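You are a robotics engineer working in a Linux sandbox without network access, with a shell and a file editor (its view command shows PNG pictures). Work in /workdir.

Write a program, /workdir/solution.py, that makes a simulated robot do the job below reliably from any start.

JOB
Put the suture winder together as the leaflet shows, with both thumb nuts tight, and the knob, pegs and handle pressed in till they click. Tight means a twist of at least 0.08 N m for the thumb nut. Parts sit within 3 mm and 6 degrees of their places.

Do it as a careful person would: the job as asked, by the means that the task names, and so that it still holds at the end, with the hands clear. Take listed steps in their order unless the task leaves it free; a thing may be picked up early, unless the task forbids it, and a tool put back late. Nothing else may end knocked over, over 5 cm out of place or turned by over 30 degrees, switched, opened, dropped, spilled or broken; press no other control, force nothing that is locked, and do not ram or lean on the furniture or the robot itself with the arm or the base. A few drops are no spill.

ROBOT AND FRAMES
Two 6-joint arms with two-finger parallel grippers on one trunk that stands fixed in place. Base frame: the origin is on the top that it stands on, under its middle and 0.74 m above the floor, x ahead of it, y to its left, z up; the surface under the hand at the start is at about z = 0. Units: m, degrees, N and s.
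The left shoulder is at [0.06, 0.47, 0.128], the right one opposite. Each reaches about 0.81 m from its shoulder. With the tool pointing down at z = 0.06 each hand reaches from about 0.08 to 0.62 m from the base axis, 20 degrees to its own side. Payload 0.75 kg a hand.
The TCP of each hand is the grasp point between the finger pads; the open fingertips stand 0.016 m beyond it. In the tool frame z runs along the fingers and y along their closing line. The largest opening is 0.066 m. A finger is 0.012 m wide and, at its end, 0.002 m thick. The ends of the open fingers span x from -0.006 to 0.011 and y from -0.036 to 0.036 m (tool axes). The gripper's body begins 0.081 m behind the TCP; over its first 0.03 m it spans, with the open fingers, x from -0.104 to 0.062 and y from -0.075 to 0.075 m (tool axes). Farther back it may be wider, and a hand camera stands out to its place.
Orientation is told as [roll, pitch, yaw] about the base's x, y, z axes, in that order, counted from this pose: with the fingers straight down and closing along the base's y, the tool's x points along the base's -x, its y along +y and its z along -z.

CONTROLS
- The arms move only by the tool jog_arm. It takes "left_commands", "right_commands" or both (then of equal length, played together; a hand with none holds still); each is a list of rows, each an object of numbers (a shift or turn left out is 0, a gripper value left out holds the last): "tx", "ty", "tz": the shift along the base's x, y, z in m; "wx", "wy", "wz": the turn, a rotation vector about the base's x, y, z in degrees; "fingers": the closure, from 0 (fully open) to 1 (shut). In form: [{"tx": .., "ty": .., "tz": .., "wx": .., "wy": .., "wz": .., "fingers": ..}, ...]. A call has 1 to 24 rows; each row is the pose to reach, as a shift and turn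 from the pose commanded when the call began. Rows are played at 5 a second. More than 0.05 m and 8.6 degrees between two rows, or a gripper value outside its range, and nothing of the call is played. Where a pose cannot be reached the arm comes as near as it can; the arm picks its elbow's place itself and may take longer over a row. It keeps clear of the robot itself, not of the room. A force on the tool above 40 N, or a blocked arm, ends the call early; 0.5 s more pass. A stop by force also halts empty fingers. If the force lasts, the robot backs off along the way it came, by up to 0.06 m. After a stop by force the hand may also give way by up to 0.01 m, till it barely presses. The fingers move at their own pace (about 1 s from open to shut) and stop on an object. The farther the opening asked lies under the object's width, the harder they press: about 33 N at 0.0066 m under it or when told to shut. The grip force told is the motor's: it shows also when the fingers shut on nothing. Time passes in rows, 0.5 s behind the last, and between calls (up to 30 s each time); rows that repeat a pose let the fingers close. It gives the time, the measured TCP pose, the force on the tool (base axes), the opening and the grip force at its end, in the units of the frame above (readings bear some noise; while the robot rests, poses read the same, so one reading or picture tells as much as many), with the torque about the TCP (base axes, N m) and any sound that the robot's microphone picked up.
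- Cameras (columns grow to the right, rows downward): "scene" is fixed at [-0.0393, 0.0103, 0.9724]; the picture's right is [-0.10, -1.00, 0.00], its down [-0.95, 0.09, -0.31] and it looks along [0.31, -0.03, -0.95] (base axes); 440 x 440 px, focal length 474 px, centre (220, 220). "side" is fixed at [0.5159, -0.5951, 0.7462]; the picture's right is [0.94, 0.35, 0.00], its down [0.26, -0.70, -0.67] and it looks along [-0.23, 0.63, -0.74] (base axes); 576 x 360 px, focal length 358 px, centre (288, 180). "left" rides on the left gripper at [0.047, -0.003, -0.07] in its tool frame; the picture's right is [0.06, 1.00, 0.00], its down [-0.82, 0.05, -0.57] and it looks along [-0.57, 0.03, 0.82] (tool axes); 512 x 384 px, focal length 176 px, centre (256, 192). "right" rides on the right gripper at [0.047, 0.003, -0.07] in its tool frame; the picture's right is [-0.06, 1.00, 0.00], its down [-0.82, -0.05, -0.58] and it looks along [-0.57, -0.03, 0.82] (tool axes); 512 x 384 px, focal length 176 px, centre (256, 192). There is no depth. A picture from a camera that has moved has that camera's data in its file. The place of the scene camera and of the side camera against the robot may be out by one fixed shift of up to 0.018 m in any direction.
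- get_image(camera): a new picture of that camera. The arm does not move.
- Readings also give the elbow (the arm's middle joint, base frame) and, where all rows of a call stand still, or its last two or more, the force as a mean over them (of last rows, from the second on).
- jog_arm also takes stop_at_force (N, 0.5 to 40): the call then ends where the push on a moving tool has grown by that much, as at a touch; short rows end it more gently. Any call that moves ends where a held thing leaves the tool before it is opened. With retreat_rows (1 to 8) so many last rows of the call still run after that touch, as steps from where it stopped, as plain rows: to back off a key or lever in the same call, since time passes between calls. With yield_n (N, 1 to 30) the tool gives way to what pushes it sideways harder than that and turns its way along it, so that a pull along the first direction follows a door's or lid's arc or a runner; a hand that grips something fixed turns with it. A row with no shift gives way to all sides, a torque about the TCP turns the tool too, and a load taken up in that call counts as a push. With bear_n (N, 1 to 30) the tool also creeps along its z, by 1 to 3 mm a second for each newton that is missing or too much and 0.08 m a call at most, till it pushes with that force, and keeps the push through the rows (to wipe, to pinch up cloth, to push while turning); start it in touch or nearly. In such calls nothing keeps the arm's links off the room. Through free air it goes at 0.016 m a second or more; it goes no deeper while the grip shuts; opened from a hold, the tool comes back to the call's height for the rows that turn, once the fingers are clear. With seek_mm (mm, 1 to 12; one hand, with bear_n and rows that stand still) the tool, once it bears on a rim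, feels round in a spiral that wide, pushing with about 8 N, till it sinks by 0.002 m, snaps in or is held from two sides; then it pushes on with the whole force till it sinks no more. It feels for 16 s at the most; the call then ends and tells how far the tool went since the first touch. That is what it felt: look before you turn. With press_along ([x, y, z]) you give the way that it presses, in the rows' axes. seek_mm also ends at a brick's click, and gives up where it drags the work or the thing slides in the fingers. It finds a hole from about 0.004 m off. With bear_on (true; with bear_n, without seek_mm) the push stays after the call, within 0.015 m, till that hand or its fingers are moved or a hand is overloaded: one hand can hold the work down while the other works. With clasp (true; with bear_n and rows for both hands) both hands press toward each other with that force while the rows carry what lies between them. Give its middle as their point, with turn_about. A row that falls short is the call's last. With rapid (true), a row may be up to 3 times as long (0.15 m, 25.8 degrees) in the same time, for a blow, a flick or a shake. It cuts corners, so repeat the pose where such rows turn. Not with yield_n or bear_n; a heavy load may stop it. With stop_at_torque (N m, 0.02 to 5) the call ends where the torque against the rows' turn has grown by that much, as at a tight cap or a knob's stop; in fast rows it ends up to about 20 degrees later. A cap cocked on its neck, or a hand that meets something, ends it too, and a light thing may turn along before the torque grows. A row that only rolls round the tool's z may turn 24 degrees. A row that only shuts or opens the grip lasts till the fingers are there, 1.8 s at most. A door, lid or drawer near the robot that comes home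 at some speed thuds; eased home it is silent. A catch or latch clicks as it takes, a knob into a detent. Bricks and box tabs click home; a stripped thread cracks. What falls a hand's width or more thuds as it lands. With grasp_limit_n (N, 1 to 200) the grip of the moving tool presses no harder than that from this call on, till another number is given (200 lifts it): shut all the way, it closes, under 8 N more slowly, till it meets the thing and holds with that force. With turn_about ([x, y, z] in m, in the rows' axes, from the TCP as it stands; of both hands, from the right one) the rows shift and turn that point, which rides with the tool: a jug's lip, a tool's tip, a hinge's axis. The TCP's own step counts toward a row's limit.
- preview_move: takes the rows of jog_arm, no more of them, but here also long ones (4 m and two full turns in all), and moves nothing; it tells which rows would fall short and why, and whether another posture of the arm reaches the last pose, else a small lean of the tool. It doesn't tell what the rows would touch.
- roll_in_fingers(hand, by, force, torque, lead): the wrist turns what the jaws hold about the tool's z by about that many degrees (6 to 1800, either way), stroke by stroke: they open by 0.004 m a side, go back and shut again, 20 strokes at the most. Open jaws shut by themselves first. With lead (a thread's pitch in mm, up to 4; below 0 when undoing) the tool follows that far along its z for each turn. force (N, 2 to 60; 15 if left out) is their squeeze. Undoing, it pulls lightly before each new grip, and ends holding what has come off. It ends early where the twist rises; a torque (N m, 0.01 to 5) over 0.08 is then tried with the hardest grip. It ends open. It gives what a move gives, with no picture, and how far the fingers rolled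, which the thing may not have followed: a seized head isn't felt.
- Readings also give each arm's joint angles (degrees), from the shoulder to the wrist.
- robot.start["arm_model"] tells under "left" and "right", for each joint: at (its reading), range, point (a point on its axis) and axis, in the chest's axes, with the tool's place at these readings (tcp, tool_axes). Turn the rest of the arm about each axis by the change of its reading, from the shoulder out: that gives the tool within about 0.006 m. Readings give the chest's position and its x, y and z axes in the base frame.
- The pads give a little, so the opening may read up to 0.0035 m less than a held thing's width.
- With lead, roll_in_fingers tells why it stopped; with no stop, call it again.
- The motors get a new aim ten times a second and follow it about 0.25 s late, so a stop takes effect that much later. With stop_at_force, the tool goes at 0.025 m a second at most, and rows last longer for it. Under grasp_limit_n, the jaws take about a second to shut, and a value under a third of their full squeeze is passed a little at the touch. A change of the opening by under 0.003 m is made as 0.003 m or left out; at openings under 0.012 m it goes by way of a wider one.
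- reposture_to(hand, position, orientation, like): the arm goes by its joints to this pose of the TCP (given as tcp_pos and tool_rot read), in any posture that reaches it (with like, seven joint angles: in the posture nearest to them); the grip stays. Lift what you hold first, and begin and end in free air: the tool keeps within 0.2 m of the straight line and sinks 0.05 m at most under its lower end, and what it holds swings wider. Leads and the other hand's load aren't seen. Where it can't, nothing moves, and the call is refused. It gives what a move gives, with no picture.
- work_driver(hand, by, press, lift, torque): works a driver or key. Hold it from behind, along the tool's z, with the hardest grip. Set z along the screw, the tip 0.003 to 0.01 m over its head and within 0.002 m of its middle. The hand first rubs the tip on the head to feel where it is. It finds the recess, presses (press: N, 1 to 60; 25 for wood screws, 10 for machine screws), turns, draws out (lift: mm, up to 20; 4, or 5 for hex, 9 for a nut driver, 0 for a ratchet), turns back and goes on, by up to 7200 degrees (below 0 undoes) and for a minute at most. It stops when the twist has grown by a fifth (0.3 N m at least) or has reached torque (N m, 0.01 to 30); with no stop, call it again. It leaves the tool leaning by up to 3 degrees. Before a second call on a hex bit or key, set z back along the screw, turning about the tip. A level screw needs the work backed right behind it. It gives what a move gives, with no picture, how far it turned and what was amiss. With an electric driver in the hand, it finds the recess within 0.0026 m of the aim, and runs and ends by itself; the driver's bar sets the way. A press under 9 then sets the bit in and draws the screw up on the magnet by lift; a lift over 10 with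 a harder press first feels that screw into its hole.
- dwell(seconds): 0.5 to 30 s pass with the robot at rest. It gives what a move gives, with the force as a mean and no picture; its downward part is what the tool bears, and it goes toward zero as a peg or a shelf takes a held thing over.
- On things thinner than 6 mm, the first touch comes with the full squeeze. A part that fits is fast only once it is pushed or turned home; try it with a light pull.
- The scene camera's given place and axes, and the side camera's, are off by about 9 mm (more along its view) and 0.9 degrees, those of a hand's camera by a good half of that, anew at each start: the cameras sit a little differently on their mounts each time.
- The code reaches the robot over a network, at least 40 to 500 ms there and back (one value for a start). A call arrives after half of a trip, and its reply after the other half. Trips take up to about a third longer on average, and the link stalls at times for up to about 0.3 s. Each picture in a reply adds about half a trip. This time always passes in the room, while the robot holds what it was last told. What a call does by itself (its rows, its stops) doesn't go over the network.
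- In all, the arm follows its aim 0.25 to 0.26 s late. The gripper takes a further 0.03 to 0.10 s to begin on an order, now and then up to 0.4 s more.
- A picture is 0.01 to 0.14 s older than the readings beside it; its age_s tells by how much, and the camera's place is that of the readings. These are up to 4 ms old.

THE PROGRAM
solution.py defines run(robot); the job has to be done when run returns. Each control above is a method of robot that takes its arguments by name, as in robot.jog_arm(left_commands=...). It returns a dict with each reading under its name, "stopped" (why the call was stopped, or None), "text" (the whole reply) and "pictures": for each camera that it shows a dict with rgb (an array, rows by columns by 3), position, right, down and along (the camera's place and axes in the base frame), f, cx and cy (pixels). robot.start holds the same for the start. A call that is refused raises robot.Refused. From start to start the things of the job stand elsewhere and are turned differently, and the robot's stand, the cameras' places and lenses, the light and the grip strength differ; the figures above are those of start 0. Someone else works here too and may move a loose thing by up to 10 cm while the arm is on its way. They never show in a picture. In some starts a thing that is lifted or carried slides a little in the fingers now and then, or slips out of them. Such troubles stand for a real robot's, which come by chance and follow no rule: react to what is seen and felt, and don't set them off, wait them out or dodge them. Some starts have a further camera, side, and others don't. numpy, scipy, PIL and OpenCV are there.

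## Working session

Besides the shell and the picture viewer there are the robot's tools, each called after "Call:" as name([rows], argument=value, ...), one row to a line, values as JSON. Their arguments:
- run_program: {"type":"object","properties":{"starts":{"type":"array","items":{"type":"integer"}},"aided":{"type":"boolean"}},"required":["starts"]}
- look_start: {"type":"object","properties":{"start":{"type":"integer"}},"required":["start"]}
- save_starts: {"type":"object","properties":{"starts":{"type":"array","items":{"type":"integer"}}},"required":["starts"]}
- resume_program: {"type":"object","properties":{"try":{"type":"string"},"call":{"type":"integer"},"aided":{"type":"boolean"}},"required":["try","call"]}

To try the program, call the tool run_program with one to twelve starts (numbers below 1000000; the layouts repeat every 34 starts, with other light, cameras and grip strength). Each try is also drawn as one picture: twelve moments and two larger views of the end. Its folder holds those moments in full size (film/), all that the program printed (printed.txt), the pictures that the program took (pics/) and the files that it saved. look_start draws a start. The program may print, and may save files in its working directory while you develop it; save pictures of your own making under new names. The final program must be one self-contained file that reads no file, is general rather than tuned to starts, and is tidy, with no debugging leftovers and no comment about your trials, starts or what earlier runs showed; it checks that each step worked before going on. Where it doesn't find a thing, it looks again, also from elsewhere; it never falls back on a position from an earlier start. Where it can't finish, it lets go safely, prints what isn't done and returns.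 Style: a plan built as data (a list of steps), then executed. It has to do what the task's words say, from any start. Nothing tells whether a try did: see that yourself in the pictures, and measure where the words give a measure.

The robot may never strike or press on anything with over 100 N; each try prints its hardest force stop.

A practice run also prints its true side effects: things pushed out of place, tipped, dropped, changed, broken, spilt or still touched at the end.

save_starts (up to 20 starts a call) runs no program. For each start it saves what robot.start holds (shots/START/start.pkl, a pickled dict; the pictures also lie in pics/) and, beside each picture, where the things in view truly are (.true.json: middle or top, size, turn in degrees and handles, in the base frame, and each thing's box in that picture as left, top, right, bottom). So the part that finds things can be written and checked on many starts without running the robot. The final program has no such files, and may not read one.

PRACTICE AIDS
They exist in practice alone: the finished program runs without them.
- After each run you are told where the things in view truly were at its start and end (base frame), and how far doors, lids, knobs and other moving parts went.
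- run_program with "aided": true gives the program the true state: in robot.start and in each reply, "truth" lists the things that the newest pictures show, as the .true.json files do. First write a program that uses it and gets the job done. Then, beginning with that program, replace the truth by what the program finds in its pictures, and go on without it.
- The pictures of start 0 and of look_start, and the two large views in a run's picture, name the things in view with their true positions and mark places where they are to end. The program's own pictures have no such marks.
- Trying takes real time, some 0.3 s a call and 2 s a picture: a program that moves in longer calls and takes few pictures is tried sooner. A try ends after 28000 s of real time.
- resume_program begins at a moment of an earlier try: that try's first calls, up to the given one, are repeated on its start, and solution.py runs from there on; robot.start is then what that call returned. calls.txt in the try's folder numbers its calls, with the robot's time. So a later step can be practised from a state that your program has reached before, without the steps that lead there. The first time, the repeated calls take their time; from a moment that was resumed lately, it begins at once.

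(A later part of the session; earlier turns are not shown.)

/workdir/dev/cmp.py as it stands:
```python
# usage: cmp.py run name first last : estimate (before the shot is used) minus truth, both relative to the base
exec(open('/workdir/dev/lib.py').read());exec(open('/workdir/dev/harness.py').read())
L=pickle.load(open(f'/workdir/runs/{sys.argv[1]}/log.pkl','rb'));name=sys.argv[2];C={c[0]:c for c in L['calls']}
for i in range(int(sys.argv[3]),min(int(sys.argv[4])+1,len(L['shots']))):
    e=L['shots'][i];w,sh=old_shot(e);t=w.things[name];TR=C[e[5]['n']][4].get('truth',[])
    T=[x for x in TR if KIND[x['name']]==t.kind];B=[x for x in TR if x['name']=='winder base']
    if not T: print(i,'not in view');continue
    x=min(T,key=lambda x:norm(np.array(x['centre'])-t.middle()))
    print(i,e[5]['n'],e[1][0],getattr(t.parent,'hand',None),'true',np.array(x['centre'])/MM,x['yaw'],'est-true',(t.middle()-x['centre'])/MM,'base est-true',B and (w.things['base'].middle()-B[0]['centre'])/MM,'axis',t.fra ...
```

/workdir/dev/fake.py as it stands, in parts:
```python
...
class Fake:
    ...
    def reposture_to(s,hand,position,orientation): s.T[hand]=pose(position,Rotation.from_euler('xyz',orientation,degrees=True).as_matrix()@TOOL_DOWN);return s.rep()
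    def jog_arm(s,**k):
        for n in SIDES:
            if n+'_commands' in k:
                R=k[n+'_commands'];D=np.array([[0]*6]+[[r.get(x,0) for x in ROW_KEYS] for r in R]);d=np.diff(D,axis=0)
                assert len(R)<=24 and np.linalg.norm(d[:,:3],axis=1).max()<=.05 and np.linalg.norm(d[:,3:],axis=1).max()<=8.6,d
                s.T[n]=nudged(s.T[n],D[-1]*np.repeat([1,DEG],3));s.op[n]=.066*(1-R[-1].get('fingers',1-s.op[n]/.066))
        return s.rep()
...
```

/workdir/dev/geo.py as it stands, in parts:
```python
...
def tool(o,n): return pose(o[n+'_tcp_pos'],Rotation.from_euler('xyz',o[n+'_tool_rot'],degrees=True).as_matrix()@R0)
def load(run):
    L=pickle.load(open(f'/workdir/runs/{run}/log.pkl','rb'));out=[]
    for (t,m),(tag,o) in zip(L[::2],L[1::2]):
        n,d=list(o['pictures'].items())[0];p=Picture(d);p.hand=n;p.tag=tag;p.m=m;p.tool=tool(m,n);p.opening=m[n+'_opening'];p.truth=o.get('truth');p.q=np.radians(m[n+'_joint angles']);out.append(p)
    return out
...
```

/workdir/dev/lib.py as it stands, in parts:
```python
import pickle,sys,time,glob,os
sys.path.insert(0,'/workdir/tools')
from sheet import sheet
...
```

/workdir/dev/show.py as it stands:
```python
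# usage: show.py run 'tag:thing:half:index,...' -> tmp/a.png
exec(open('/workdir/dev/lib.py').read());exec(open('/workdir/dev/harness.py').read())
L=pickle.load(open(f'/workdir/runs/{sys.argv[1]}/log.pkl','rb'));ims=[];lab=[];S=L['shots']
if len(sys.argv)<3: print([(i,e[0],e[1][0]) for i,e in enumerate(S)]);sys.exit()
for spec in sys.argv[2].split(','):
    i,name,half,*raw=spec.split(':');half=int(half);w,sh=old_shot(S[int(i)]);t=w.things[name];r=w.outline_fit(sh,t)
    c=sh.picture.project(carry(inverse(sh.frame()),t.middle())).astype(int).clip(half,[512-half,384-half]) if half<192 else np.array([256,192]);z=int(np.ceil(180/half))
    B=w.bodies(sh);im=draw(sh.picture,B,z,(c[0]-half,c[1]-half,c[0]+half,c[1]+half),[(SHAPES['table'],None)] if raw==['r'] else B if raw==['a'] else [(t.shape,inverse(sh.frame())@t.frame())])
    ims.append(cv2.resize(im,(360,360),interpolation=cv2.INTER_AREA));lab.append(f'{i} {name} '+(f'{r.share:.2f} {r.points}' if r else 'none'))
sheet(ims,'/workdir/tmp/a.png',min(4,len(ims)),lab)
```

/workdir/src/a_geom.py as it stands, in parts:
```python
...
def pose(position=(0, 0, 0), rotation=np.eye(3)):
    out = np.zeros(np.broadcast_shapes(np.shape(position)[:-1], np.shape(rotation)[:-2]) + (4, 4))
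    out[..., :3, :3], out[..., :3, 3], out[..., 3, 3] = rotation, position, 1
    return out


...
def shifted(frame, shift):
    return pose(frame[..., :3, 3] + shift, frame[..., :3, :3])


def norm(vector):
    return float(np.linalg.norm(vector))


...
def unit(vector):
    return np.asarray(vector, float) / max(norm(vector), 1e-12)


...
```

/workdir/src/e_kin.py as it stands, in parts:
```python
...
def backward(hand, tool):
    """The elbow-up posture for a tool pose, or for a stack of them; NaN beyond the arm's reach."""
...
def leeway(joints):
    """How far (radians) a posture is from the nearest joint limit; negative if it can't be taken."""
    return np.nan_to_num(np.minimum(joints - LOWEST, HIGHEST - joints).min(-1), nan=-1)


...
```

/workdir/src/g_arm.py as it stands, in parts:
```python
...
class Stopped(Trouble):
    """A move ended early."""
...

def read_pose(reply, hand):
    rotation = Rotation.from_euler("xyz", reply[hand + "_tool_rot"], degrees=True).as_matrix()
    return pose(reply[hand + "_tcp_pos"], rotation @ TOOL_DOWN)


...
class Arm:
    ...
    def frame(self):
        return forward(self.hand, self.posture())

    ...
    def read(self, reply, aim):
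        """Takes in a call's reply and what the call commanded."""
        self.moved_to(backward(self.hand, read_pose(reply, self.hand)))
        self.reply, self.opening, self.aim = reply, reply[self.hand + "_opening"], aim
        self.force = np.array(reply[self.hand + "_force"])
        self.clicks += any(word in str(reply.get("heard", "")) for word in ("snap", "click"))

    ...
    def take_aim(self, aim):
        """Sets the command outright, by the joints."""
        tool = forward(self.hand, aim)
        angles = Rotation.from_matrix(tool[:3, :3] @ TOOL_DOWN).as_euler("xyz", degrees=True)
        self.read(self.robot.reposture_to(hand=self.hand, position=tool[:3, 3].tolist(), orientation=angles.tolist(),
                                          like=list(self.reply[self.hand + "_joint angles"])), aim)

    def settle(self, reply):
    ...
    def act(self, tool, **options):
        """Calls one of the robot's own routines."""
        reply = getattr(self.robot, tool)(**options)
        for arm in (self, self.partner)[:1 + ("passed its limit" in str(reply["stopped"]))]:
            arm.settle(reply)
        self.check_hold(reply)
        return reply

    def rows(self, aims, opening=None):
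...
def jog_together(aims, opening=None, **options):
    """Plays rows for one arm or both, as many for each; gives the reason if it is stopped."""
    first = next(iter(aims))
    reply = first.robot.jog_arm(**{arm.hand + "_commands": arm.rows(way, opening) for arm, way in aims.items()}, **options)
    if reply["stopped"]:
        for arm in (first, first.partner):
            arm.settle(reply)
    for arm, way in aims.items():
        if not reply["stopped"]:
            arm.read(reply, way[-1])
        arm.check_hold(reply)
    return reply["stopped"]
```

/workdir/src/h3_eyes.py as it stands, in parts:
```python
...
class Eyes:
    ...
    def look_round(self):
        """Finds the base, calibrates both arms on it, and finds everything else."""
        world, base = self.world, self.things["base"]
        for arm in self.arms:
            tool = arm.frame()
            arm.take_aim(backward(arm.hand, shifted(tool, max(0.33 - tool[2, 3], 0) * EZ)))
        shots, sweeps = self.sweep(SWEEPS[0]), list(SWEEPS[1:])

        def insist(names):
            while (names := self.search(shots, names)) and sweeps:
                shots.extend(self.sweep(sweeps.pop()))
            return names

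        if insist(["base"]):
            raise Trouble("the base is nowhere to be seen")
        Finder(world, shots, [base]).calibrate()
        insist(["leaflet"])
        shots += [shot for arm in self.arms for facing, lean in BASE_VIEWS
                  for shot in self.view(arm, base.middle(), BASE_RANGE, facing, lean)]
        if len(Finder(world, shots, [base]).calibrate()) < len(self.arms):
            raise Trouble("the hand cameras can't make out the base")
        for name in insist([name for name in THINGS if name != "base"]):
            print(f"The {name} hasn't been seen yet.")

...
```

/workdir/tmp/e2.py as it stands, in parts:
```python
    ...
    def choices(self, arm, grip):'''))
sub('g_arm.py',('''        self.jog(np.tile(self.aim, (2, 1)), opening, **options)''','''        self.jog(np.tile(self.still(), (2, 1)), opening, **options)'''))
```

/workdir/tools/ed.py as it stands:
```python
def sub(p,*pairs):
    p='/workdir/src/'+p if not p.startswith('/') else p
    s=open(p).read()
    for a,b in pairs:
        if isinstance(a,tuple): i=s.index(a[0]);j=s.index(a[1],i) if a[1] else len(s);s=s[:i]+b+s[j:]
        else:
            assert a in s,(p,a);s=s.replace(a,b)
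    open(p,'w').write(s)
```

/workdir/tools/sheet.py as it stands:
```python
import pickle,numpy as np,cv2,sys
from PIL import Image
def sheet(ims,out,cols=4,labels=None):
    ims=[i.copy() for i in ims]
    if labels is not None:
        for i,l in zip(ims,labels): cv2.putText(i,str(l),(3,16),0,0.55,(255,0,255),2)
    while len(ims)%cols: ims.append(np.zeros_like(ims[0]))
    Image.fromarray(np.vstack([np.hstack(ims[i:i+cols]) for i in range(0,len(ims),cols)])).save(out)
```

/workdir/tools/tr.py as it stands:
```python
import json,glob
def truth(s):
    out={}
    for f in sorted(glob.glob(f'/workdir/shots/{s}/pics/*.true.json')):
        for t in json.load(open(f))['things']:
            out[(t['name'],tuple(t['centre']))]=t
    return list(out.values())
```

```bash
cd /workdir; cat > tmp/e4.py <<'EOF'
import sys; sys.path.insert(0,'/workdir/tools')
from ed import sub
sub('h3_eyes.py',
('''            tool = arm.frame()
            arm.take_aim(backward(arm.hand, shifted(tool, max(0.33 - tool[2, 3], 0) * EZ)))
''','''            tool = arm.frame()
            outward = (tool[:3, 3] - SHOULDERS[arm.hand]) * [1, 1, 0]
            high = SHOULDERS[arm.hand] + min(norm(outward), 0.38) * unit(outward) + 0.21 * EZ
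            arm.take_aim(backward(arm.hand, pose(high, tool[:3, :3])))
'''))
sub('g_arm.py',
('''def read_pose(''','''def call(robot, control, **arguments):
    try:
        return getattr(robot, control)(**arguments)
    except robot.Refused as refusal:
        raise Stopped(f"the robot refused {control} ({refusal})") from refusal


def read_pose('''),
('''        self.read(self.robot.reposture_to(hand=self.hand, position=tool[:3, 3].tolist(), orientation=angles.tolist(),
                                          like=list(self.reply[self.hand + "_joint angles"])), aim)
''','''        self.read(call(self.robot, "reposture_to", hand=self.hand, position=tool[:3, 3].tolist(),
                       orientation=angles.tolist(), like=list(self.reply[self.hand + "_joint angles"])), aim)
'''),
('getattr(self.robot, tool)(**options)','call(self.robot, tool, **options)'),
('''    reply = first.robot.jog_arm(**{arm.hand + "_commands": arm.rows(way, opening) for arm, way in aims.items()}, **options)
''','''    commands = {arm.hand + "_commands": arm.rows(way, opening) for arm, way in aims.items()}
    reply = call(first.robot, "jog_arm", **commands, **options)
'''))
EOF
python3 tmp/e4.py; cat > tmp/t2.py <<'EOF'
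exec(open('/workdir/dev/lib.py').read())
m=[]
for s in range(34):
    S=pickle.load(open(f'/workdir/shots/{s}/start.pkl','rb'));out=[]
    for h in SIDES:
        T=read_pose(S,h);o=(T[:3,3]-SHOULDERS[h])*[1,1,0]
        m.append(leeway(backward(h,pose(SHOULDERS[h]+min(norm(o),.38)*unit(o)+.21*EZ,T[:3,:3])))/DEG)
print(min(m))
EOF
python3 tmp/t2.py
```

```text
5.507873686239862
```

Call:
run_program(starts=[0,2,12], aided=true)

```text
start 0: the program ran to its end; ended at 998 s after 643 calls; force stops 1, the hardest at 40 N; side effects: none; picture: runs/028_start0/film.png
truly, at the start (base frame, m): winder base middle [0.284, 0.02, 0.04], turned -157.0 degrees; yellow line reel middle [0.413, 0.284, 0.055], turned -42.0 degrees; reel axle middle [0.32, 0.295, 0.022], turned -162.0 degrees; guide roller middle [0.21, 0.256, 0.01], turned 73.0 degrees; winding wheel middle [0.402, -0.301, 0.014], turned -75.0 degrees; crank wheel middle [0.21, -0.365, 0.014], turned -91.0 degrees; axle knob middle [0.333, 0.221, 0.022], turned -171.0 degrees; thumb nut middle [0.139, -0.276, 0.006], turned 112.0 degrees; thumb nut middle [0.406, -0.205, 0.006], turned 65.0 degrees; winding peg middle [0.307, -0.191, 0.038], turned -93.0 degrees; winding peg middle [0.304, -0.236, 0.038], turned -93.0 degrees; crank handle middle [0.226, -0.227, 0.008], turned 171.0 degrees; spool rest middle [0.374, 0.277, 0.017], turned -81.0 degrees; peg block middle [0.304, -0.236, 0.009], turned -93.0 degrees; leaflet middle [0.631, -0.013, 0.133], turned -90.0 degrees
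truly, at the end (base frame, m): winder base middle [0.284, 0.02, 0.04], turned -157.0 degrees; yellow line reel middle [0.374, 0.03, 0.061], turned -67.0 degrees; reel axle middle [0.375, 0.032, 0.066], turned -66.0 degrees; guide roller middle [0.342, 0.108, 0.062], turned -144.0 degrees; winding wheel middle [0.243, 0.04, 0.032], turned 22.0 degrees; crank wheel middle [0.204, -0.027, 0.032], turned -155.0 degrees; axle knob middle [0.348, 0.02, 0.066], turned 114.0 degrees; thumb nut middle [0.204, -0.028, 0.053], turned -47.0 degrees; thumb nut middle [0.242, 0.04, 0.053], turned 114.0 degrees; winding peg middle [0.216, 0.029, 0.052], turned 28.0 degrees; winding peg middle [0.303, -0.238, 0.038], turned -91.0 degrees; crank handle middle [0.181, -0.038, 0.043], turned -146.0 degrees; spool rest middle [0.375, 0.278, 0.017], turned -81.0 degrees; peg block middle [0.303, -0.238, 0.009], turned -91.0 degrees
Mishap with the winding wheel: the winding wheel sticks.
Mishap with the crank wheel: the crank wheel isn't where it was seen.
Mishap with the second nut: the second nut isn't where it was seen.
Mishap with the second nut: the second nut isn't where it was seen.
Mishap with the second nut: the second nut isn't where it was seen.
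Mishap with the second nut: the second nut isn't where it was seen.
Giving (dev goes on): the second nut won't go into its place
Mishap with the second nut: no hand has room to turn the second nut.
Mishap with the second peg: the second peg isn't where it was seen.
Mishap with the second peg: the second peg isn't where it was seen.
Mishap with the second peg: the second peg isn't where it was seen.
Mishap with the second peg: the second peg isn't where it was seen.
Giving (dev goes on): the second peg won't go into its place
calls 643 shots 131 real 530 cpu 52

start 2: the program ran to its end; ended at 1043 s after 566 calls; force stops 0; side effects: none; picture: runs/028_start2/film.png
truly, at the start (base frame, m): winder base middle [0.314, -0.003, 0.04], turned -86.0 degrees; yellow line reel middle [0.328, 0.254, 0.055], turned -48.0 degrees; reel axle middle [0.237, 0.275, 0.022], turned -168.0 degrees; guide roller middle [0.155, 0.317, 0.01], turned 47.0 degrees; winding wheel middle [0.374, -0.419, 0.014], turned -110.0 degrees; crank wheel middle [0.063, -0.12, 0.014], turned -155.0 degrees; axle knob middle [0.242, 0.201, 0.022], turned -177.0 degrees; thumb nut middle [0.129, -0.252, 0.006], turned 11.0 degrees; thumb nut middle [0.581, -0.297, 0.006], turned -111.0 degrees; winding peg middle [0.41, -0.215, 0.038], turned -92.0 degrees; winding peg middle [0.408, -0.26, 0.038], turned -92.0 degrees; crank handle middle [0.218, -0.219, 0.008], turned -113.0 degrees; spool rest middle [0.288, 0.252, 0.017], turned -87.0 degrees; leaflet middle [0.532, 0.105, 0.133], turned -91.0 degrees; peg block middle [0.408, -0.26, 0.009], turned -92.0 degrees
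truly, at the end (base frame, m): winder base middle [0.314, -0.003, 0.04], turned -86.0 degrees; yellow line reel middle [0.333, 0.085, 0.061], turned 4.0 degrees; reel axle middle [0.332, 0.087, 0.066], turned 4.0 degrees; guide roller middle [0.249, 0.079, 0.062], turned -59.0 degrees; winding wheel middle [0.281, -0.036, 0.032], turned -86.0 degrees; crank wheel middle [0.332, -0.094, 0.032], turned -85.0 degrees; axle knob middle [0.334, 0.057, 0.066], turned 4.0 degrees; thumb nut middle [0.332, -0.095, 0.053], turned 36.0 degrees; thumb nut middle [0.281, -0.036, 0.053], turned 176.0 degrees; winding peg middle [0.282, -0.065, 0.052], turned -88.0 degrees; winding peg middle [0.279, -0.006, 0.052], turned -61.0 degrees; crank handle middle [0.334, -0.119, 0.043], turned -68.0 degrees; spool rest middle [0.289, 0.252, 0.017], turned -87.0 degrees; peg block middle [0.406, -0.26, 0.009], turned -93.0 degrees
Mishap with the first nut: the first nut isn't where it was seen.
Mishap with the first nut: the first nut isn't where it was seen.
calls 566 shots 117 real 550 cpu 42

start 12: the program ran to its end; ended at 974 s after 619 calls; force stops 0; side effects: none; picture: runs/028_start12/film.png
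truly, at the start (base frame, m): winder base middle [0.422, 0.057, 0.04], turned 90.0 degrees; yellow line reel middle [0.444, 0.34, 0.055], turned -61.0 degrees; reel axle middle [0.36, 0.381, 0.022], turned 179.0 degrees; guide roller middle [0.195, 0.094, 0.01], turned -179.0 degrees; winding wheel middle [0.455, -0.18, 0.014], turned 104.0 degrees; crank wheel middle [0.5, -0.339, 0.014], turned 76.0 degrees; axle knob middle [0.348, 0.307, 0.022], turned 170.0 degrees; thumb nut middle [0.111, -0.16, 0.006], turned -12.0 degrees; thumb nut middle [0.218, -0.157, 0.006], turned 162.0 degrees; winding peg middle [0.329, -0.144, 0.038], turned -89.0 degrees; winding peg middle [0.329, -0.189, 0.038], turned -89.0 degrees; crank handle middle [0.273, 0.002, 0.008], turned -26.0 degrees; peg block middle [0.329, -0.189, 0.009], turned -89.0 degrees; spool rest middle [0.404, 0.347, 0.017], turned -100.0 degrees; leaflet middle [0.63, 0.036, 0.133], turned -89.0 degrees
truly, at the end (base frame, m): winder base middle [0.422, 0.057, 0.04], turned 90.0 degrees; yellow line reel middle [0.395, -0.029, 0.061], turned 0.0 degrees; reel axle middle [0.396, -0.031, 0.066], turned 180.0 degrees; guide roller middle [0.479, -0.031, 0.062], turned 159.0 degrees; winding wheel middle [0.457, 0.087, 0.032], turned -93.0 degrees; crank wheel middle [0.411, 0.15, 0.032], turned 88.0 degrees; axle knob middle [0.396, -0.002, 0.066], turned 180.0 degrees; thumb nut middle [0.41, 0.149, 0.053], turned 118.0 degrees; thumb nut middle [0.457, 0.087, 0.053], turned -116.0 degrees; winding peg middle [0.458, 0.116, 0.052], turned -116.0 degrees; winding peg middle [0.456, 0.058, 0.052], turned -27.0 degrees; crank handle middle [0.412, 0.175, 0.043], turned 80.0 degrees; spool rest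 middle [0.405, 0.347, 0.017], turned -100.0 degrees; peg block middle [0.327, -0.188, 0.009], turned -88.0 degrees
Mishap with the crank wheel: the crank wheel slipped out of the left hand.
Mishap with the handle: the crank wheel isn't on its stud.
Mishap with the handle: the crank wheel isn't on its stud.
calls 619 shots 136 real 544 cpu 68
```

```bash
cd /workdir; cut -c1-170 runs/028_start0/dev.txt | grep -v "feed\|closed\|stroke\|firm" | sed -n '/== mount winding/,$p'
```

```text
== mount winding wheel call 204 shot 53 t 352 real 193
find winding wheel 1 [(2.22,[411,-302,14])]
   seated? [-16.9  376.16] 82.54
   plan 0.37 right 
   reach 0.91 ['rest', 'block']
   reach 0.95 ['rest', 'block']
   in hand ((0.84), (0.84)) [ 1.81  0.04  0.05 -0.19 -0.51  0.35] ['rest', 'block']
   in hand 0.87 [ 1.83  0.03 -0.11 -0.21 -0.53  0.67] ['base']
   in hand 0.87 [ 1.85 -0.01 -0.17 -0.1  -0.4   0.83] ['base']
   >> time: 390.6 | the right tool went since the first touch: [-0.0006, -0.004, -0.0328] | stopped in row 2 (right hand): it sank and bears again, or is held from two si
   seek short 9.0 off 1.2 F [ 4. 17.  1.] op 24.8 
Mishap with the winding wheel: the winding wheel sticks.
   in hand ((0.69), (0.72)) [ 1.04  0.08 -0.04 -0.3  -2.31  1.14] ['base']
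   in hand ((0.72), (0.85)) [ 1.09  0.19 -0.27 -0.63 -2.25  1.25] ['base']
   in hand ((0.8), (0.82)) [ 0.91  0.26 -0.6  -0.8  -2.83  1.19] ['base']
   seated? [1.53 0.59] 1.34
   seated? [1.53 0.59] 1.34
Done: mount the winding wheel.
== mount crank wheel call 248 shot 63 t 422 real 233
find crank wheel 1 [(1.9,[218,-364,14])]
   seated? [-17.96 336.07] 67.16
   plan 0.51 right 
   reach ((0.0), (0.0)) ['block']
Mishap with the crank wheel: the crank wheel isn't where it was seen.
find crank wheel 1 [(1.53,[281,-386,14]),(0.09,[214,-368,14])]
find crank wheel 1 [(1.97,[280,-386,14])]
   seated? [-17.41 366.37] 67.27
   plan 0.4 right 
   reach ((0.7), (0.7)) ['block']
   reach ((0.71), (0.68)) ['block']
   in hand ((0.51), (0.51)) [-0.34  0.32 -1.36 -0.78  0.13  0.33] []
   in hand ((0.72), (0.75)) [-0.23  0.05 -1.82 -0.49 -0.01  1.32] ['base', 'block']
   in hand ((0.74), (0.75)) [-0.16 -0.04 -2.01 -0.45 -0.07  1.68] ['base', 'block']
   in hand ((0.61), (0.58)) [-0.01 -0.09 -2.79 -0.54 -0.97  1.68] ['base', 'block']
   seated? [3.41 0.81] 0.8
   seated? [3.41 0.81] 0.8
Done: mount the crank wheel.
== mount first nut call 285 shot 74 t 470 real 261
find first nut 1 [(1.85,[414,-207,6])]
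   seated? [-46.01 294.2 ] 0.25
   plan 0.61 right 
   reach ((0.71), (0.71)) ['block']
   reach ((0.71), (0.72)) ['block']
   in hand ((0.62), (0.66)) [-0.69 -0.07 -1.26  2.12  1.1  -0.04] ['block']
   in hand ((0.74), (0.64)) [-1.04 -0.02 -1.58  3.19 -4.28  0.37] ['base']
   in hand ((0.75), (0.76)) [-1.02 -0.05 -1.63  3.68 -5.52  0.52] ['base']
   seated? [4.91 0.51] 1.51
   seated? [4.91 0.51] 1.51
Done: mount the first nut.
== tighten first nut call 306 shot 81 t 496 real 277
   screwing 0.57 left -160.0 160.0
   gauge True 6.1 (array([ 41.14, -39.53,  58.72]), 78.0)
   gauge True 6.0 (array([ 41.11, -39.55,  58.72]), 78.0)
Done: tighten the first nut.
== mount second nut call 396 shot 83 t 633 real 350
find second nut 1 [(1.22,[146,-275,11])]
   seated? [-36.38 258.22] 89.76
   plan 2.57 right 
   reach ((0.42), (0.43)) []
Mishap with the second nut: the second nut isn't where it was seen.
find second nut 1 [(1.4,[148,-273,11])]
   seated? [-36.44 255.88] 89.76
   plan 2.53 right 
   reach ((0.4), (0.44)) []
Mishap with the second nut: the second nut isn't where it was seen.
find second nut 1 [(1.55,[149,-274,11])]
   seated? [-36.44 256.87] 89.76
   plan 2.5 right 
   reach ((0.35), (0.51)) []
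Mishap with the second nut: the second nut isn't where it was seen.
find second nut 1 [(1.58,[149,-273,11])]
   seated? [-36.44 255.67] 89.76
   plan 2.52 right 
   reach ((0.4), (0.38)) []
Mishap with the second nut: the second nut isn't where it was seen.
Giving (dev goes on): the second nut won't go into its place
Done: mount the second nut.
== tighten second nut call 425 shot 91 t 681 real 370
   screwing inf None 0.0 0.0
Mishap with the second nut: no hand has room to turn the second nut.
find base 1 [(1.88,[295,20,40])]
  twins [1.57, 0.75]
== mount second nut call 427 shot 92 t 684 real 372
find second nut 1 [(1.8,[148,-275,6]),(1.16,[146,-274,11]),(0.99,[148,-276,11])]
   seated? [-46.74 257.45] 0.25
   plan 0.93 right 
   reach ((0.84), (0.82)) ['base', 'block']
   reach ((0.65), (0.65)) []
   in hand ((0.7), (0.73)) [-0.52 -0.2   1.18 -1.08  1.15 -0.33] ['base']
   in hand ((0.8), (0.87)) [-0.93 -0.04  1.24 -1.16 -0.16 -0.31] ['base', 'block']
   in hand ((0.81), (0.8)) [-0.94 -0.02  1.62 -1.15  0.09 -0.3 ] ['base', 'block']
   seated? [4.57 0.66] 0.91
   seated? [4.57 0.66] 0.91
   screwing 0.57 right -160.0 160.0
   gauge True 6.54 (array([102.58,   8.04,  58.71]), -5.0)
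   gauge True 6.18 (array([102.55,   8.01,  58.69]), -5.0)
Done: tighten the second nut.
== mount handle call 537 shot 101 t 840 real 457
find handle 1 [(1.84,[235,-227,7])]
  twins [1.54, 1.17]
   plan 2.83 right 
   reach 0.98 ['block']
   reach 0.95 ['block']
   in hand 0.95 [ 0.48  0.11  0.18 -0.08  0.35  0.14] ['base', 'block']
   in hand 0.95 [ 0.6  -0.01 -0.14 -0.01  0.97 -0.19] ['base', 'rest']
   in hand 0.94 [ 0.51  0.16 -0.01 -0.08  0.71  0.07] ['base', 'rest']
   press 4 2 short -0.2 off 2.0 F [0. 2. 6.] op 14.5 
   press 8 2 short -0.9 off 2.4 F [-1.  1. 10.] op 14.5 
   press 12 2 short -0.9 off 2.8 F [ 3.  1. 12.] op 14.5 
   press 16 3 short -1.5 off 3.2 F [ 1.  1. 14.] op 14.5 
   in hand ((0.82), (0.84)) [ 0.16  0.31  0.39 -0.1   0.02  0.28] ['base', 'rest']
   square up -3.45
   seated? [-0.35  4.22] 0.39
Done: mount the handle.
== mount first peg call 568 shot 110 t 879 real 479
find first peg 1 [(1.85,[316,-192,38]),(1.78,[316,-191,38]),(0.36,[310,-281,38])]
   plan 0.31 right 
   reach ((0.51), (0.43)) ['base', 'rest', 'block']
   reach ((0.76), (0.76)) ['base', 'rest', 'block']
   in hand ((0.41), (0.54)) [-0.99  0.    1.01  0.    0.    0.  ] ['base']
   in hand ((0.35), (0.34)) [-0.99  0.    1.01  0.    0.    0.  ] ['base']
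   in hand ((0.38), (0.39)) [-0.99  0.    1.01  0.    0.    0.  ] ['base']
   press 4 3 short 3.2 off 2.0 F [ 1.  4. 11.] op 5.6 
   press 8 3 short 0.5 off 2.1 F [-2. -4.  7.] op 5.6 
   press 12 4 short -0.9 off 2.1 F [-1. -3. 10.] op 5.6 
   in hand ((0.28), (0.27)) [-0.99  0.    1.01  0.    0.    0.  ] ['base']
   square up 3.77
Done: mount the first peg.
== mount second peg call 601 shot 119 t 927 real 505
find second peg 1 [(1.86,[312,-240,38]),(1.79,[312,-239,38]),(0.42,[319,-195,38])]
   plan 0.73 right 
   reach ((0.41), (0.33)) ['base']
Mishap with the second peg: the second peg isn't where it was seen.
find second peg 1 [(1.45,[312,-239,38]),(1.35,[312,-239,38]),(0.39,[314,-278,38])]
   plan 0.73 right 
   reach ((0.5), (0.44)) ['base']
Mishap with the second peg: the second peg isn't where it was seen.
find second peg 1 [(1.9,[312,-240,38]),(1.85,[312,-239,38]),(0.39,[318,-197,38])]
   plan 0.74 right 
   reach ((0.43), (0.29)) ['base']
Mishap with the second peg: the second peg isn't where it was seen.
find second peg 1 [(1.77,[312,-239,38]),(1.58,[312,-239,38]),(0.37,[316,-197,38])]
   plan 0.74 right 
   reach ((0.29), (0.3)) ['base']
Mishap with the second peg: the second peg isn't where it was seen.
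Giving (dev goes on): the second peg won't go into its place
Done: mount the second peg.
calls 643 shots 131 real 530 cpu 52
```

View /workdir/runs/028_start2/film.png

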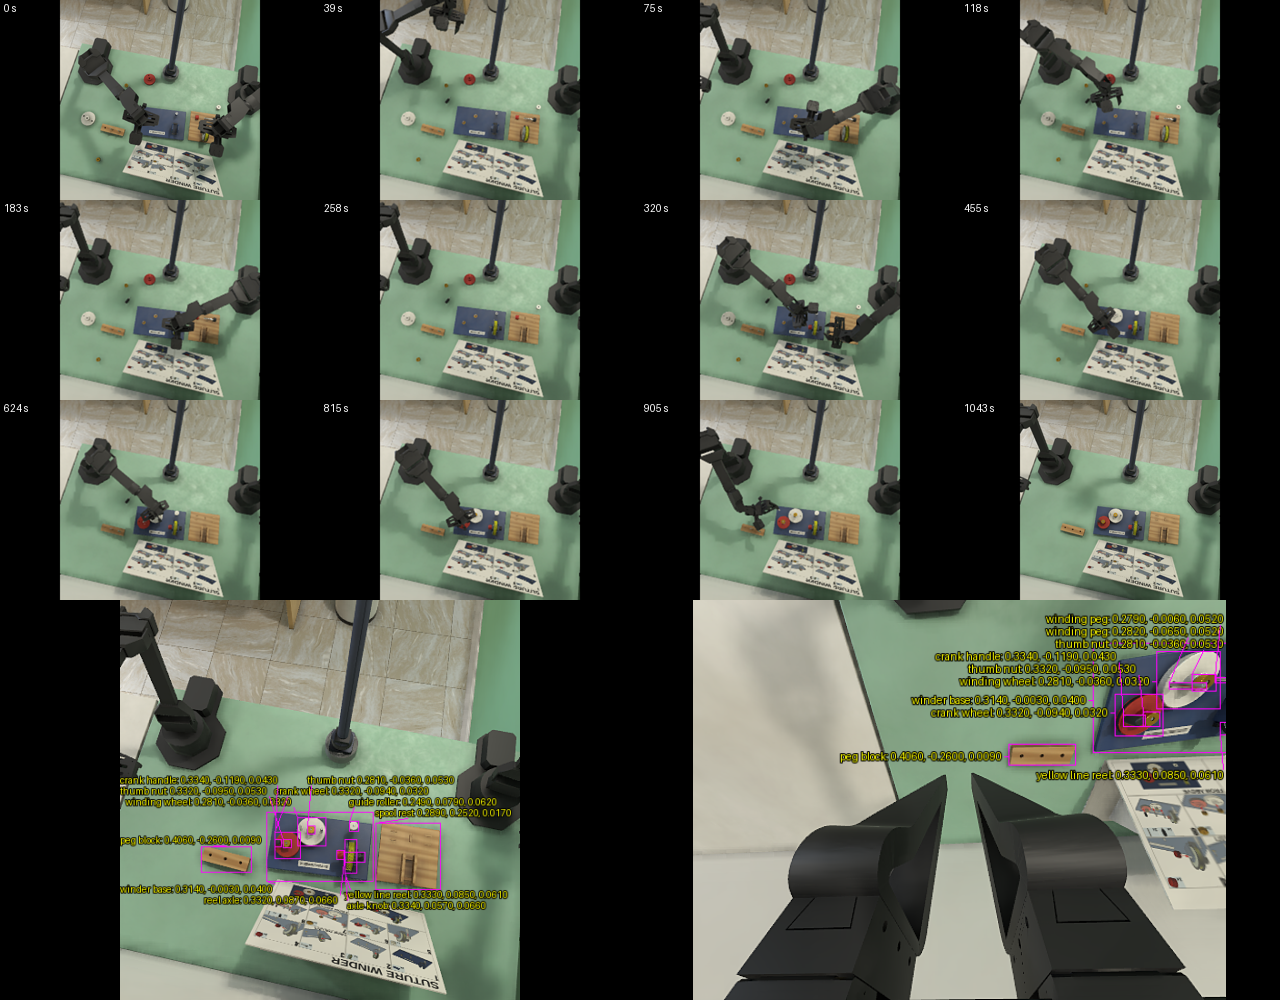

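```bash
cd /workdir; python3 dev/show.py 028_start0 '83:second nut:40:r,84:second nut:50:r,93:second nut:40:r,120:second peg:60:r,121:second peg:100:a,122:second peg:100:r,123:second peg:100:a,57:winding wheel:120'; cut -c1-170 runs/028_start0/dev.txt | sed -n '/== mount winding/,/Done/p' | grep -v "in hand"; grep -B8 -A3 Mishap runs/028_start2/dev.txt runs/028_start12/dev.txt -h | cut -c1-150
```

```text
== mount winding wheel call 204 shot 53 t 352 real 193
find winding wheel 1 [(2.22,[411,-302,14])]
   seated? [-16.9  376.16] 82.54
   plan 0.37 right 
   reach 0.91 ['rest', 'block']
   reach 0.95 ['rest', 'block']
   closed 24.8 33.2
   feed short 41.3 off 2.4 F [ 7. 21.  2.] op 24.8 
   >> time: 390.6 | the right tool went since the first touch: [-0.0006, -0.004, -0.0328] | stopped in row 2 (right hand): it sank and bears again, or is held from two si
   seek short 9.0 off 1.2 F [ 4. 17.  1.] op 24.8 
   feed short 7.2 off 1.7 F [0. 3. 5.] op 24.8 
   feed short 7.1 off 1.8 F [-2. -3.  4.] op 24.8 
Mishap with the winding wheel: the winding wheel sticks.
   feed short 36.2 off 1.4 F [ 3. 10.  3.] op 24.8 
   feed short 30.2 off 1.5 F [ -4. -12.   3.] op 24.8 
   feed short 24.0 off 0.3 F [1. 5. 3.] op 24.8 
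   feed short 17.7 off 0.9 F [2. 8. 4.] op 24.8 
   feed short 11.6 off 0.9 F [2. 4. 4.] op 24.8 
   feed short 5.4 off 0.9 F [2. 4. 4.] op 24.8 
   feed short 1.6 off 1.1 F [ 3.  7. 13.] op 24.8 
   feed short 1.5 off 1.2 F [ 3. 10. 17.] op 24.8 
   seated? [1.53 0.59] 1.34
   seated? [1.53 0.59] 1.34
Done: mount the winding wheel.
   feed short 9.1 off 2.0 F [ 1. -4. 11.] op 20.7 
   >> time: 539.9 | the right tool went since the first touch: [-0.0025, -0.0006, -0.0086] | stopped in row 2 (right hand): it sank and bears again, o
   seek short 0.6 off 0.5 F [ 7. 15. -1.] op 20.7 
find first nut 1 [(1.04,[143,-241,17]),(0.95,[286,-37,53]),(0.87,[287,-36,54])]
find first nut 1 [(1.24,[138,-248,17])]
   seated? [-36.59 257.99] 0.3
   plan 0.74 right 
   reach ((0.11), (0.49)) ['base', 'block']
Mishap with the first nut: the first nut isn't where it was seen.
find first nut 1 [(1.21,[133,-250,18]),(0.74,[132,-252,23]),(0.74,[136,-252,23])]
   seated? [-35.83 263.53] 0.3
   plan 0.77 right 
   reach ((0.58), (0.59)) ['base', 'block']
   reach ((0.47), (0.37)) ['base']
Mishap with the first nut: the first nut isn't where it was seen.
find first nut 1 [(1.72,[284,-37,59]),(1.58,[291,-29,54]),(1.26,[133,-250,18])]
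find first nut 1 [(2.08,[286,-34,54]),(2.05,[285,-35,59]),(2.05,[285,-36,59])]
   seated? [1.2 1.8] 0.0
--
   put down 0.28
   in hand ((0.72), (0.72)) [-0.52  0.05 -1.33  0.1  -0.38  0.01] ['base', 'block']
find crank wheel 1 [(1.98,[164,6,14])]
   plan 0.19 left 
   reach 0.88 ['base', 'rest']
   reach ((0.78), (0.81)) ['base', 'rest']
   closed 24.8 30.9
   in hand ((0.67), (0.67)) [ 0.09 -0.01 -0.47 -0.15 -0.06  0.57] ['base']
Mishap with the crank wheel: the crank wheel slipped out of the left hand.
find crank wheel 1 [(0.98,[168,10,14]),(0.35,[403,149,54]),(0.33,[410,148,36])]
find crank wheel 1 [(2.04,[166,10,14]),(0.47,[409,145,36]),(0.42,[411,146,54])]
   seated? [-17.82 279.95] 40.33
--
   closed 20.6 31.2
   stroke 2.31 None
   closed 20.6 30.3
   firm 0.33 1.27 [ 0.4 -2.   0.3] 20.8
   firm 0.29 1.41 [ 1.1 -2.2  0. ] 20.6
   stroke 1.45 True
Done: tighten the second nut.
== mount handle call 490 shot 102 t 783 real 434
Mishap with the handle: the crank wheel isn't on its stud.
Mishap with the handle: the crank wheel isn't on its stud.
find handle 1 [(1.87,[272,4,8])]
  twins [1.58, 1.18]
   plan 6.13 left detour
```

View /workdir/tmp/a.png

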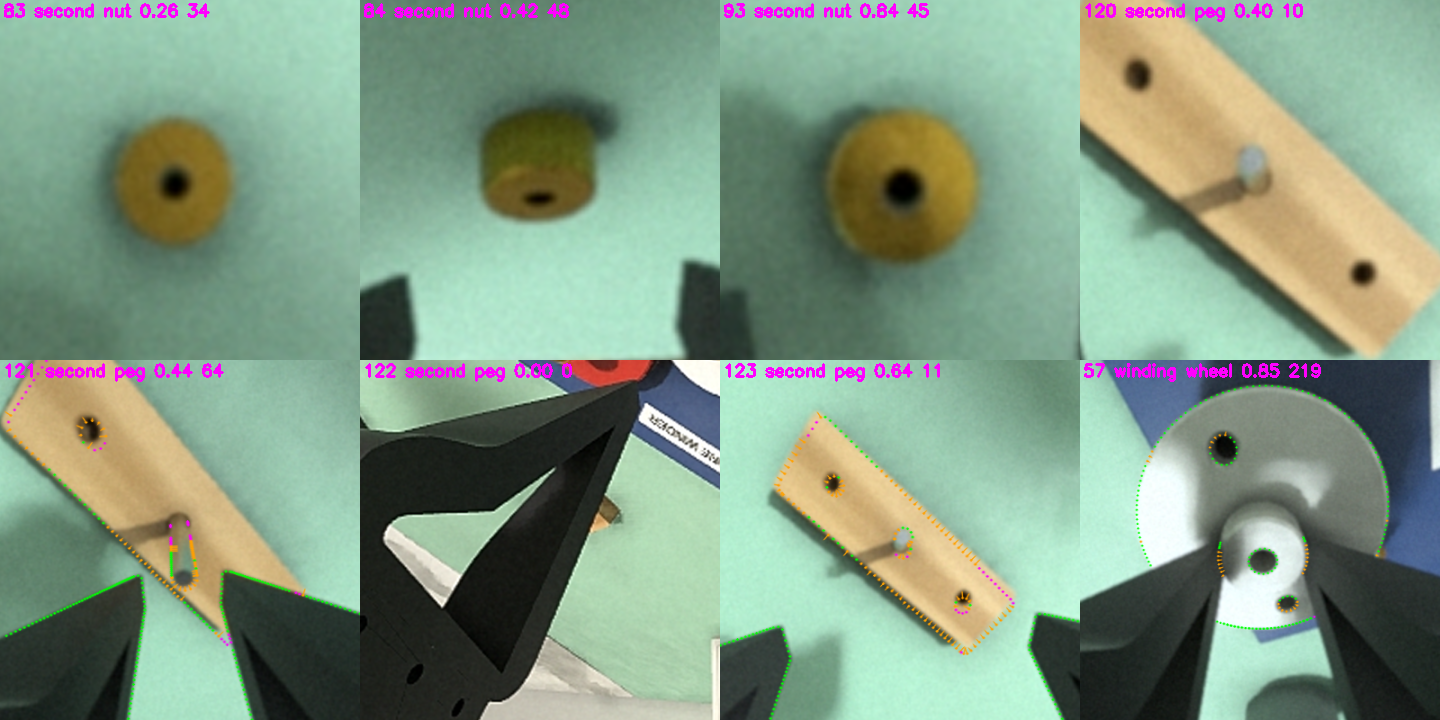

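```bash
cd /workdir; grep -n "^==" runs/028_start2/dev.txt runs/028_start12/dev.txt -h | cut -c1-70; cut -c1-150 runs/028_start2/dev.txt | sed -n '/== mount first nut/,/== mount second nut/p' | grep -v "closed\|stroke"; python3 dev/show.py 028_start0 '67:crank wheel:80,68:crank wheel:110,69:crank wheel:120,71:crank wheel:120,73:crank wheel:90,101:crank wheel:60,109:crank wheel:90,80:first nut:50'
```

```text
20:== mount reel call 51 shot 18 t 121 real 65
49:== mount axle call 89 shot 25 t 199 real 97
77:== mount knob call 122 shot 32 t 249 real 123
99:== mount roller call 163 shot 41 t 320 real 165
116:== mount winding wheel call 188 shot 48 t 371 real 190
142:== mount crank wheel call 226 shot 56 t 434 real 223
165:== mount first nut call 258 shot 64 t 486 real 252
194:== tighten first nut call 307 shot 79 t 580 real 302
225:== mount second nut call 386 shot 81 t 724 real 381
240:== tighten second nut call 408 shot 88 t 763 real 401
263:== mount handle call 469 shot 90 t 882 real 465
283:== mount first peg call 499 shot 99 t 932 real 492
301:== mount second peg call 530 shot 108 t 985 real 517
20:== mount reel call 50 shot 18 t 102 real 61
49:== mount axle call 88 shot 25 t 171 real 93
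83:== mount knob call 139 shot 37 t 242 real 129
106:== mount roller call 177 shot 46 t 296 real 162
125:== mount winding wheel call 205 shot 53 t 339 real 182
156:== mount crank wheel call 255 shot 66 t 414 real 224
193:== mount first nut call 318 shot 84 t 501 real 275
209:== tighten first nut call 344 shot 91 t 538 real 294
233:== mount second nut call 408 shot 93 t 644 real 358
249:== tighten second nut call 436 shot 100 t 689 real 381
270:== mount handle call 490 shot 102 t 783 real 434
302:== mount first peg call 546 shot 118 t 866 real 490
324:== mount second peg call 585 shot 127 t 922 real 519
== mount first nut call 258 shot 64 t 486 real 252
find first nut 1 [(1.91,[584,-299,6])]
   seated? [-48.18 398.26] 0.3
   plan 0.62 right 
   reach 0.93 ['block']
   reach ((0.83), (0.9)) ['block']
   in hand ((0.76), (0.74)) [-3.24 -0.11  2.69 -0.21 -2.51 -0.01] ['block']
   in hand ((0.4), (0.4)) [-3.25 -0.11  2.69 -0.21 -2.51 -0.01] ['base']
   in hand ((0.39), (0.34)) [-3.25 -0.1   2.69 -0.21 -2.51 -0.01] ['base']
   feed short 9.1 off 2.0 F [ 1. -4. 11.] op 20.7 
   >> time: 539.9 | the right tool went since the first touch: [-0.0025, -0.0006, -0.0086] | stopped in row 2 (right hand): it sank and bears again, o
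   seek short 0.6 off 0.5 F [ 7. 15. -1.] op 20.7 
find first nut 1 [(1.04,[143,-241,17]),(0.95,[286,-37,53]),(0.87,[287,-36,54])]
find first nut 1 [(1.24,[138,-248,17])]
   seated? [-36.59 257.99] 0.3
   plan 0.74 right 
   reach ((0.11), (0.49)) ['base', 'block']
Mishap with the first nut: the first nut isn't where it was seen.
find first nut 1 [(1.21,[133,-250,18]),(0.74,[132,-252,23]),(0.74,[136,-252,23])]
   seated? [-35.83 263.53] 0.3
   plan 0.77 right 
   reach ((0.58), (0.59)) ['base', 'block']
   reach ((0.47), (0.37)) ['base']
Mishap with the first nut: the first nut isn't where it was seen.
find first nut 1 [(1.72,[284,-37,59]),(1.58,[291,-29,54]),(1.26,[133,-250,18])]
find first nut 1 [(2.08,[286,-34,54]),(2.05,[285,-35,59]),(2.05,[285,-36,59])]
   seated? [1.2 1.8] 0.0
Done: mount the first nut.
== tighten first nut call 307 shot 79 t 580 real 302
   screwing 0.58 right -160.0 160.0
   gauge True 5.66 (array([ 30.51, -39.07,  59.07]), 163.0)
   gauge True 5.68 (array([ 30.51, -39.08,  59.07]), 163.0)
   firm 0.13 0.73 [ 0.2 -0.7 -0.4] 20.9
   firm 0.1 0.8 [1.9 4.3 0.4] 20.9
   firm 0.16 0.94 [ 2.   4.3 -0.2] 20.9
   firm 0.13 0.95 [0.4 3.9 0. ] 20.9
   firm 0.05 0.92 [ 0.3 -1.2  0. ] 20.8
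   firm 0.09 0.82 [3.  6.3 0.9] 20.9
   firm 0.15 0.69 [2.3 4.9 0.8] 20.8
   firm 0.15 0.66 [1.5 3.3 0.8] 20.8
Done: tighten the first nut.
== mount second nut call 386 shot 81 t 724 real 381
```

View /workdir/tmp/a.png

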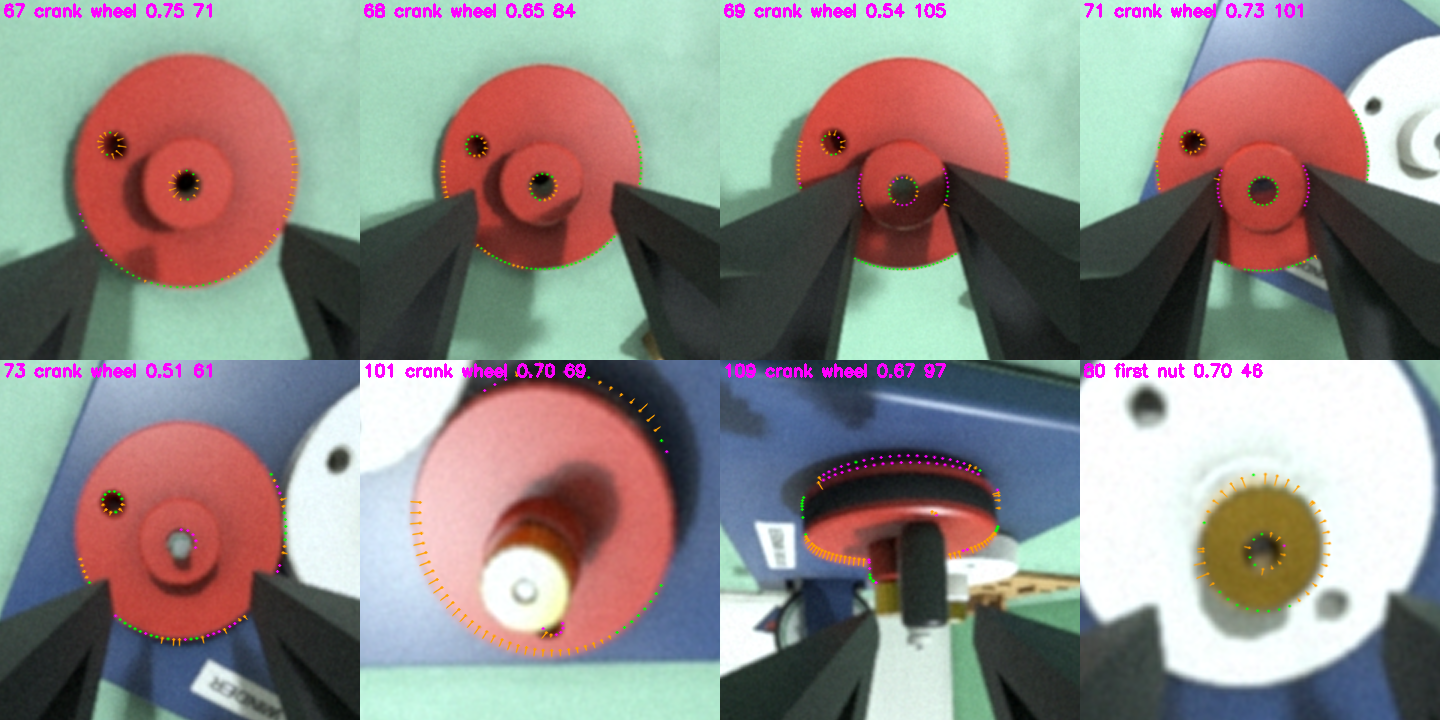

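```bash
cd /workdir; python3 dev/cmp.py 028_start2 "first nut" 66 72; python3 dev/show.py 028_start2 '66:first nut:70,67:first nut:70,68:first nut:70,69:first nut:70,70:first nut:70,71:first nut:40:r,77:first nut:60:r,78:first nut:40:r'
```

```text
66 265 r None true [ 581. -297.    6.] -111.0 est-true [ 1.89 -3.1   0.13] base est-true [ 3.9  -0.05 -0.26] axis [-0.  0.  1.]
67 271 r right true [ 583. -294.   47.] -111.0 est-true [ 0.67 -3.21 -2.32] base est-true [ 3.9  -0.05 -0.26] axis [-0.01 -0.01  1.  ]
68 275 r right true [284. -41.  81.] 162.0 est-true [ 3.37  0.88 -2.11] base est-true [ 3.92 -0.03 -0.26] axis [-0.01 -0.    1.  ]
69 277 r right true [282. -38.  72.] 162.0 est-true [ 2.82  1.24 -1.6 ] base est-true [ 3.92 -0.01 -0.26] axis [-0.  0.  1.]
70 286 r None true [281. -36.  59.] 163.0 est-true [ 3.5   0.43 -5.85] base est-true [ 3.93 -0.01 -0.26] axis [-0.01 -0.01  1.  ]
71 288 r None true [281. -36.  59.] 163.0 est-true [ 3.5   0.43 -5.85] base est-true [ 3.87  0.01 -0.23] axis [-0.01 -0.01  1.  ]
72 290 r None true [ 129. -252.    6.] 11.0 est-true [14.09 10.95 11.02] base est-true [ 3.86  0.01 -0.23] axis [-0. -0.  1.]
```

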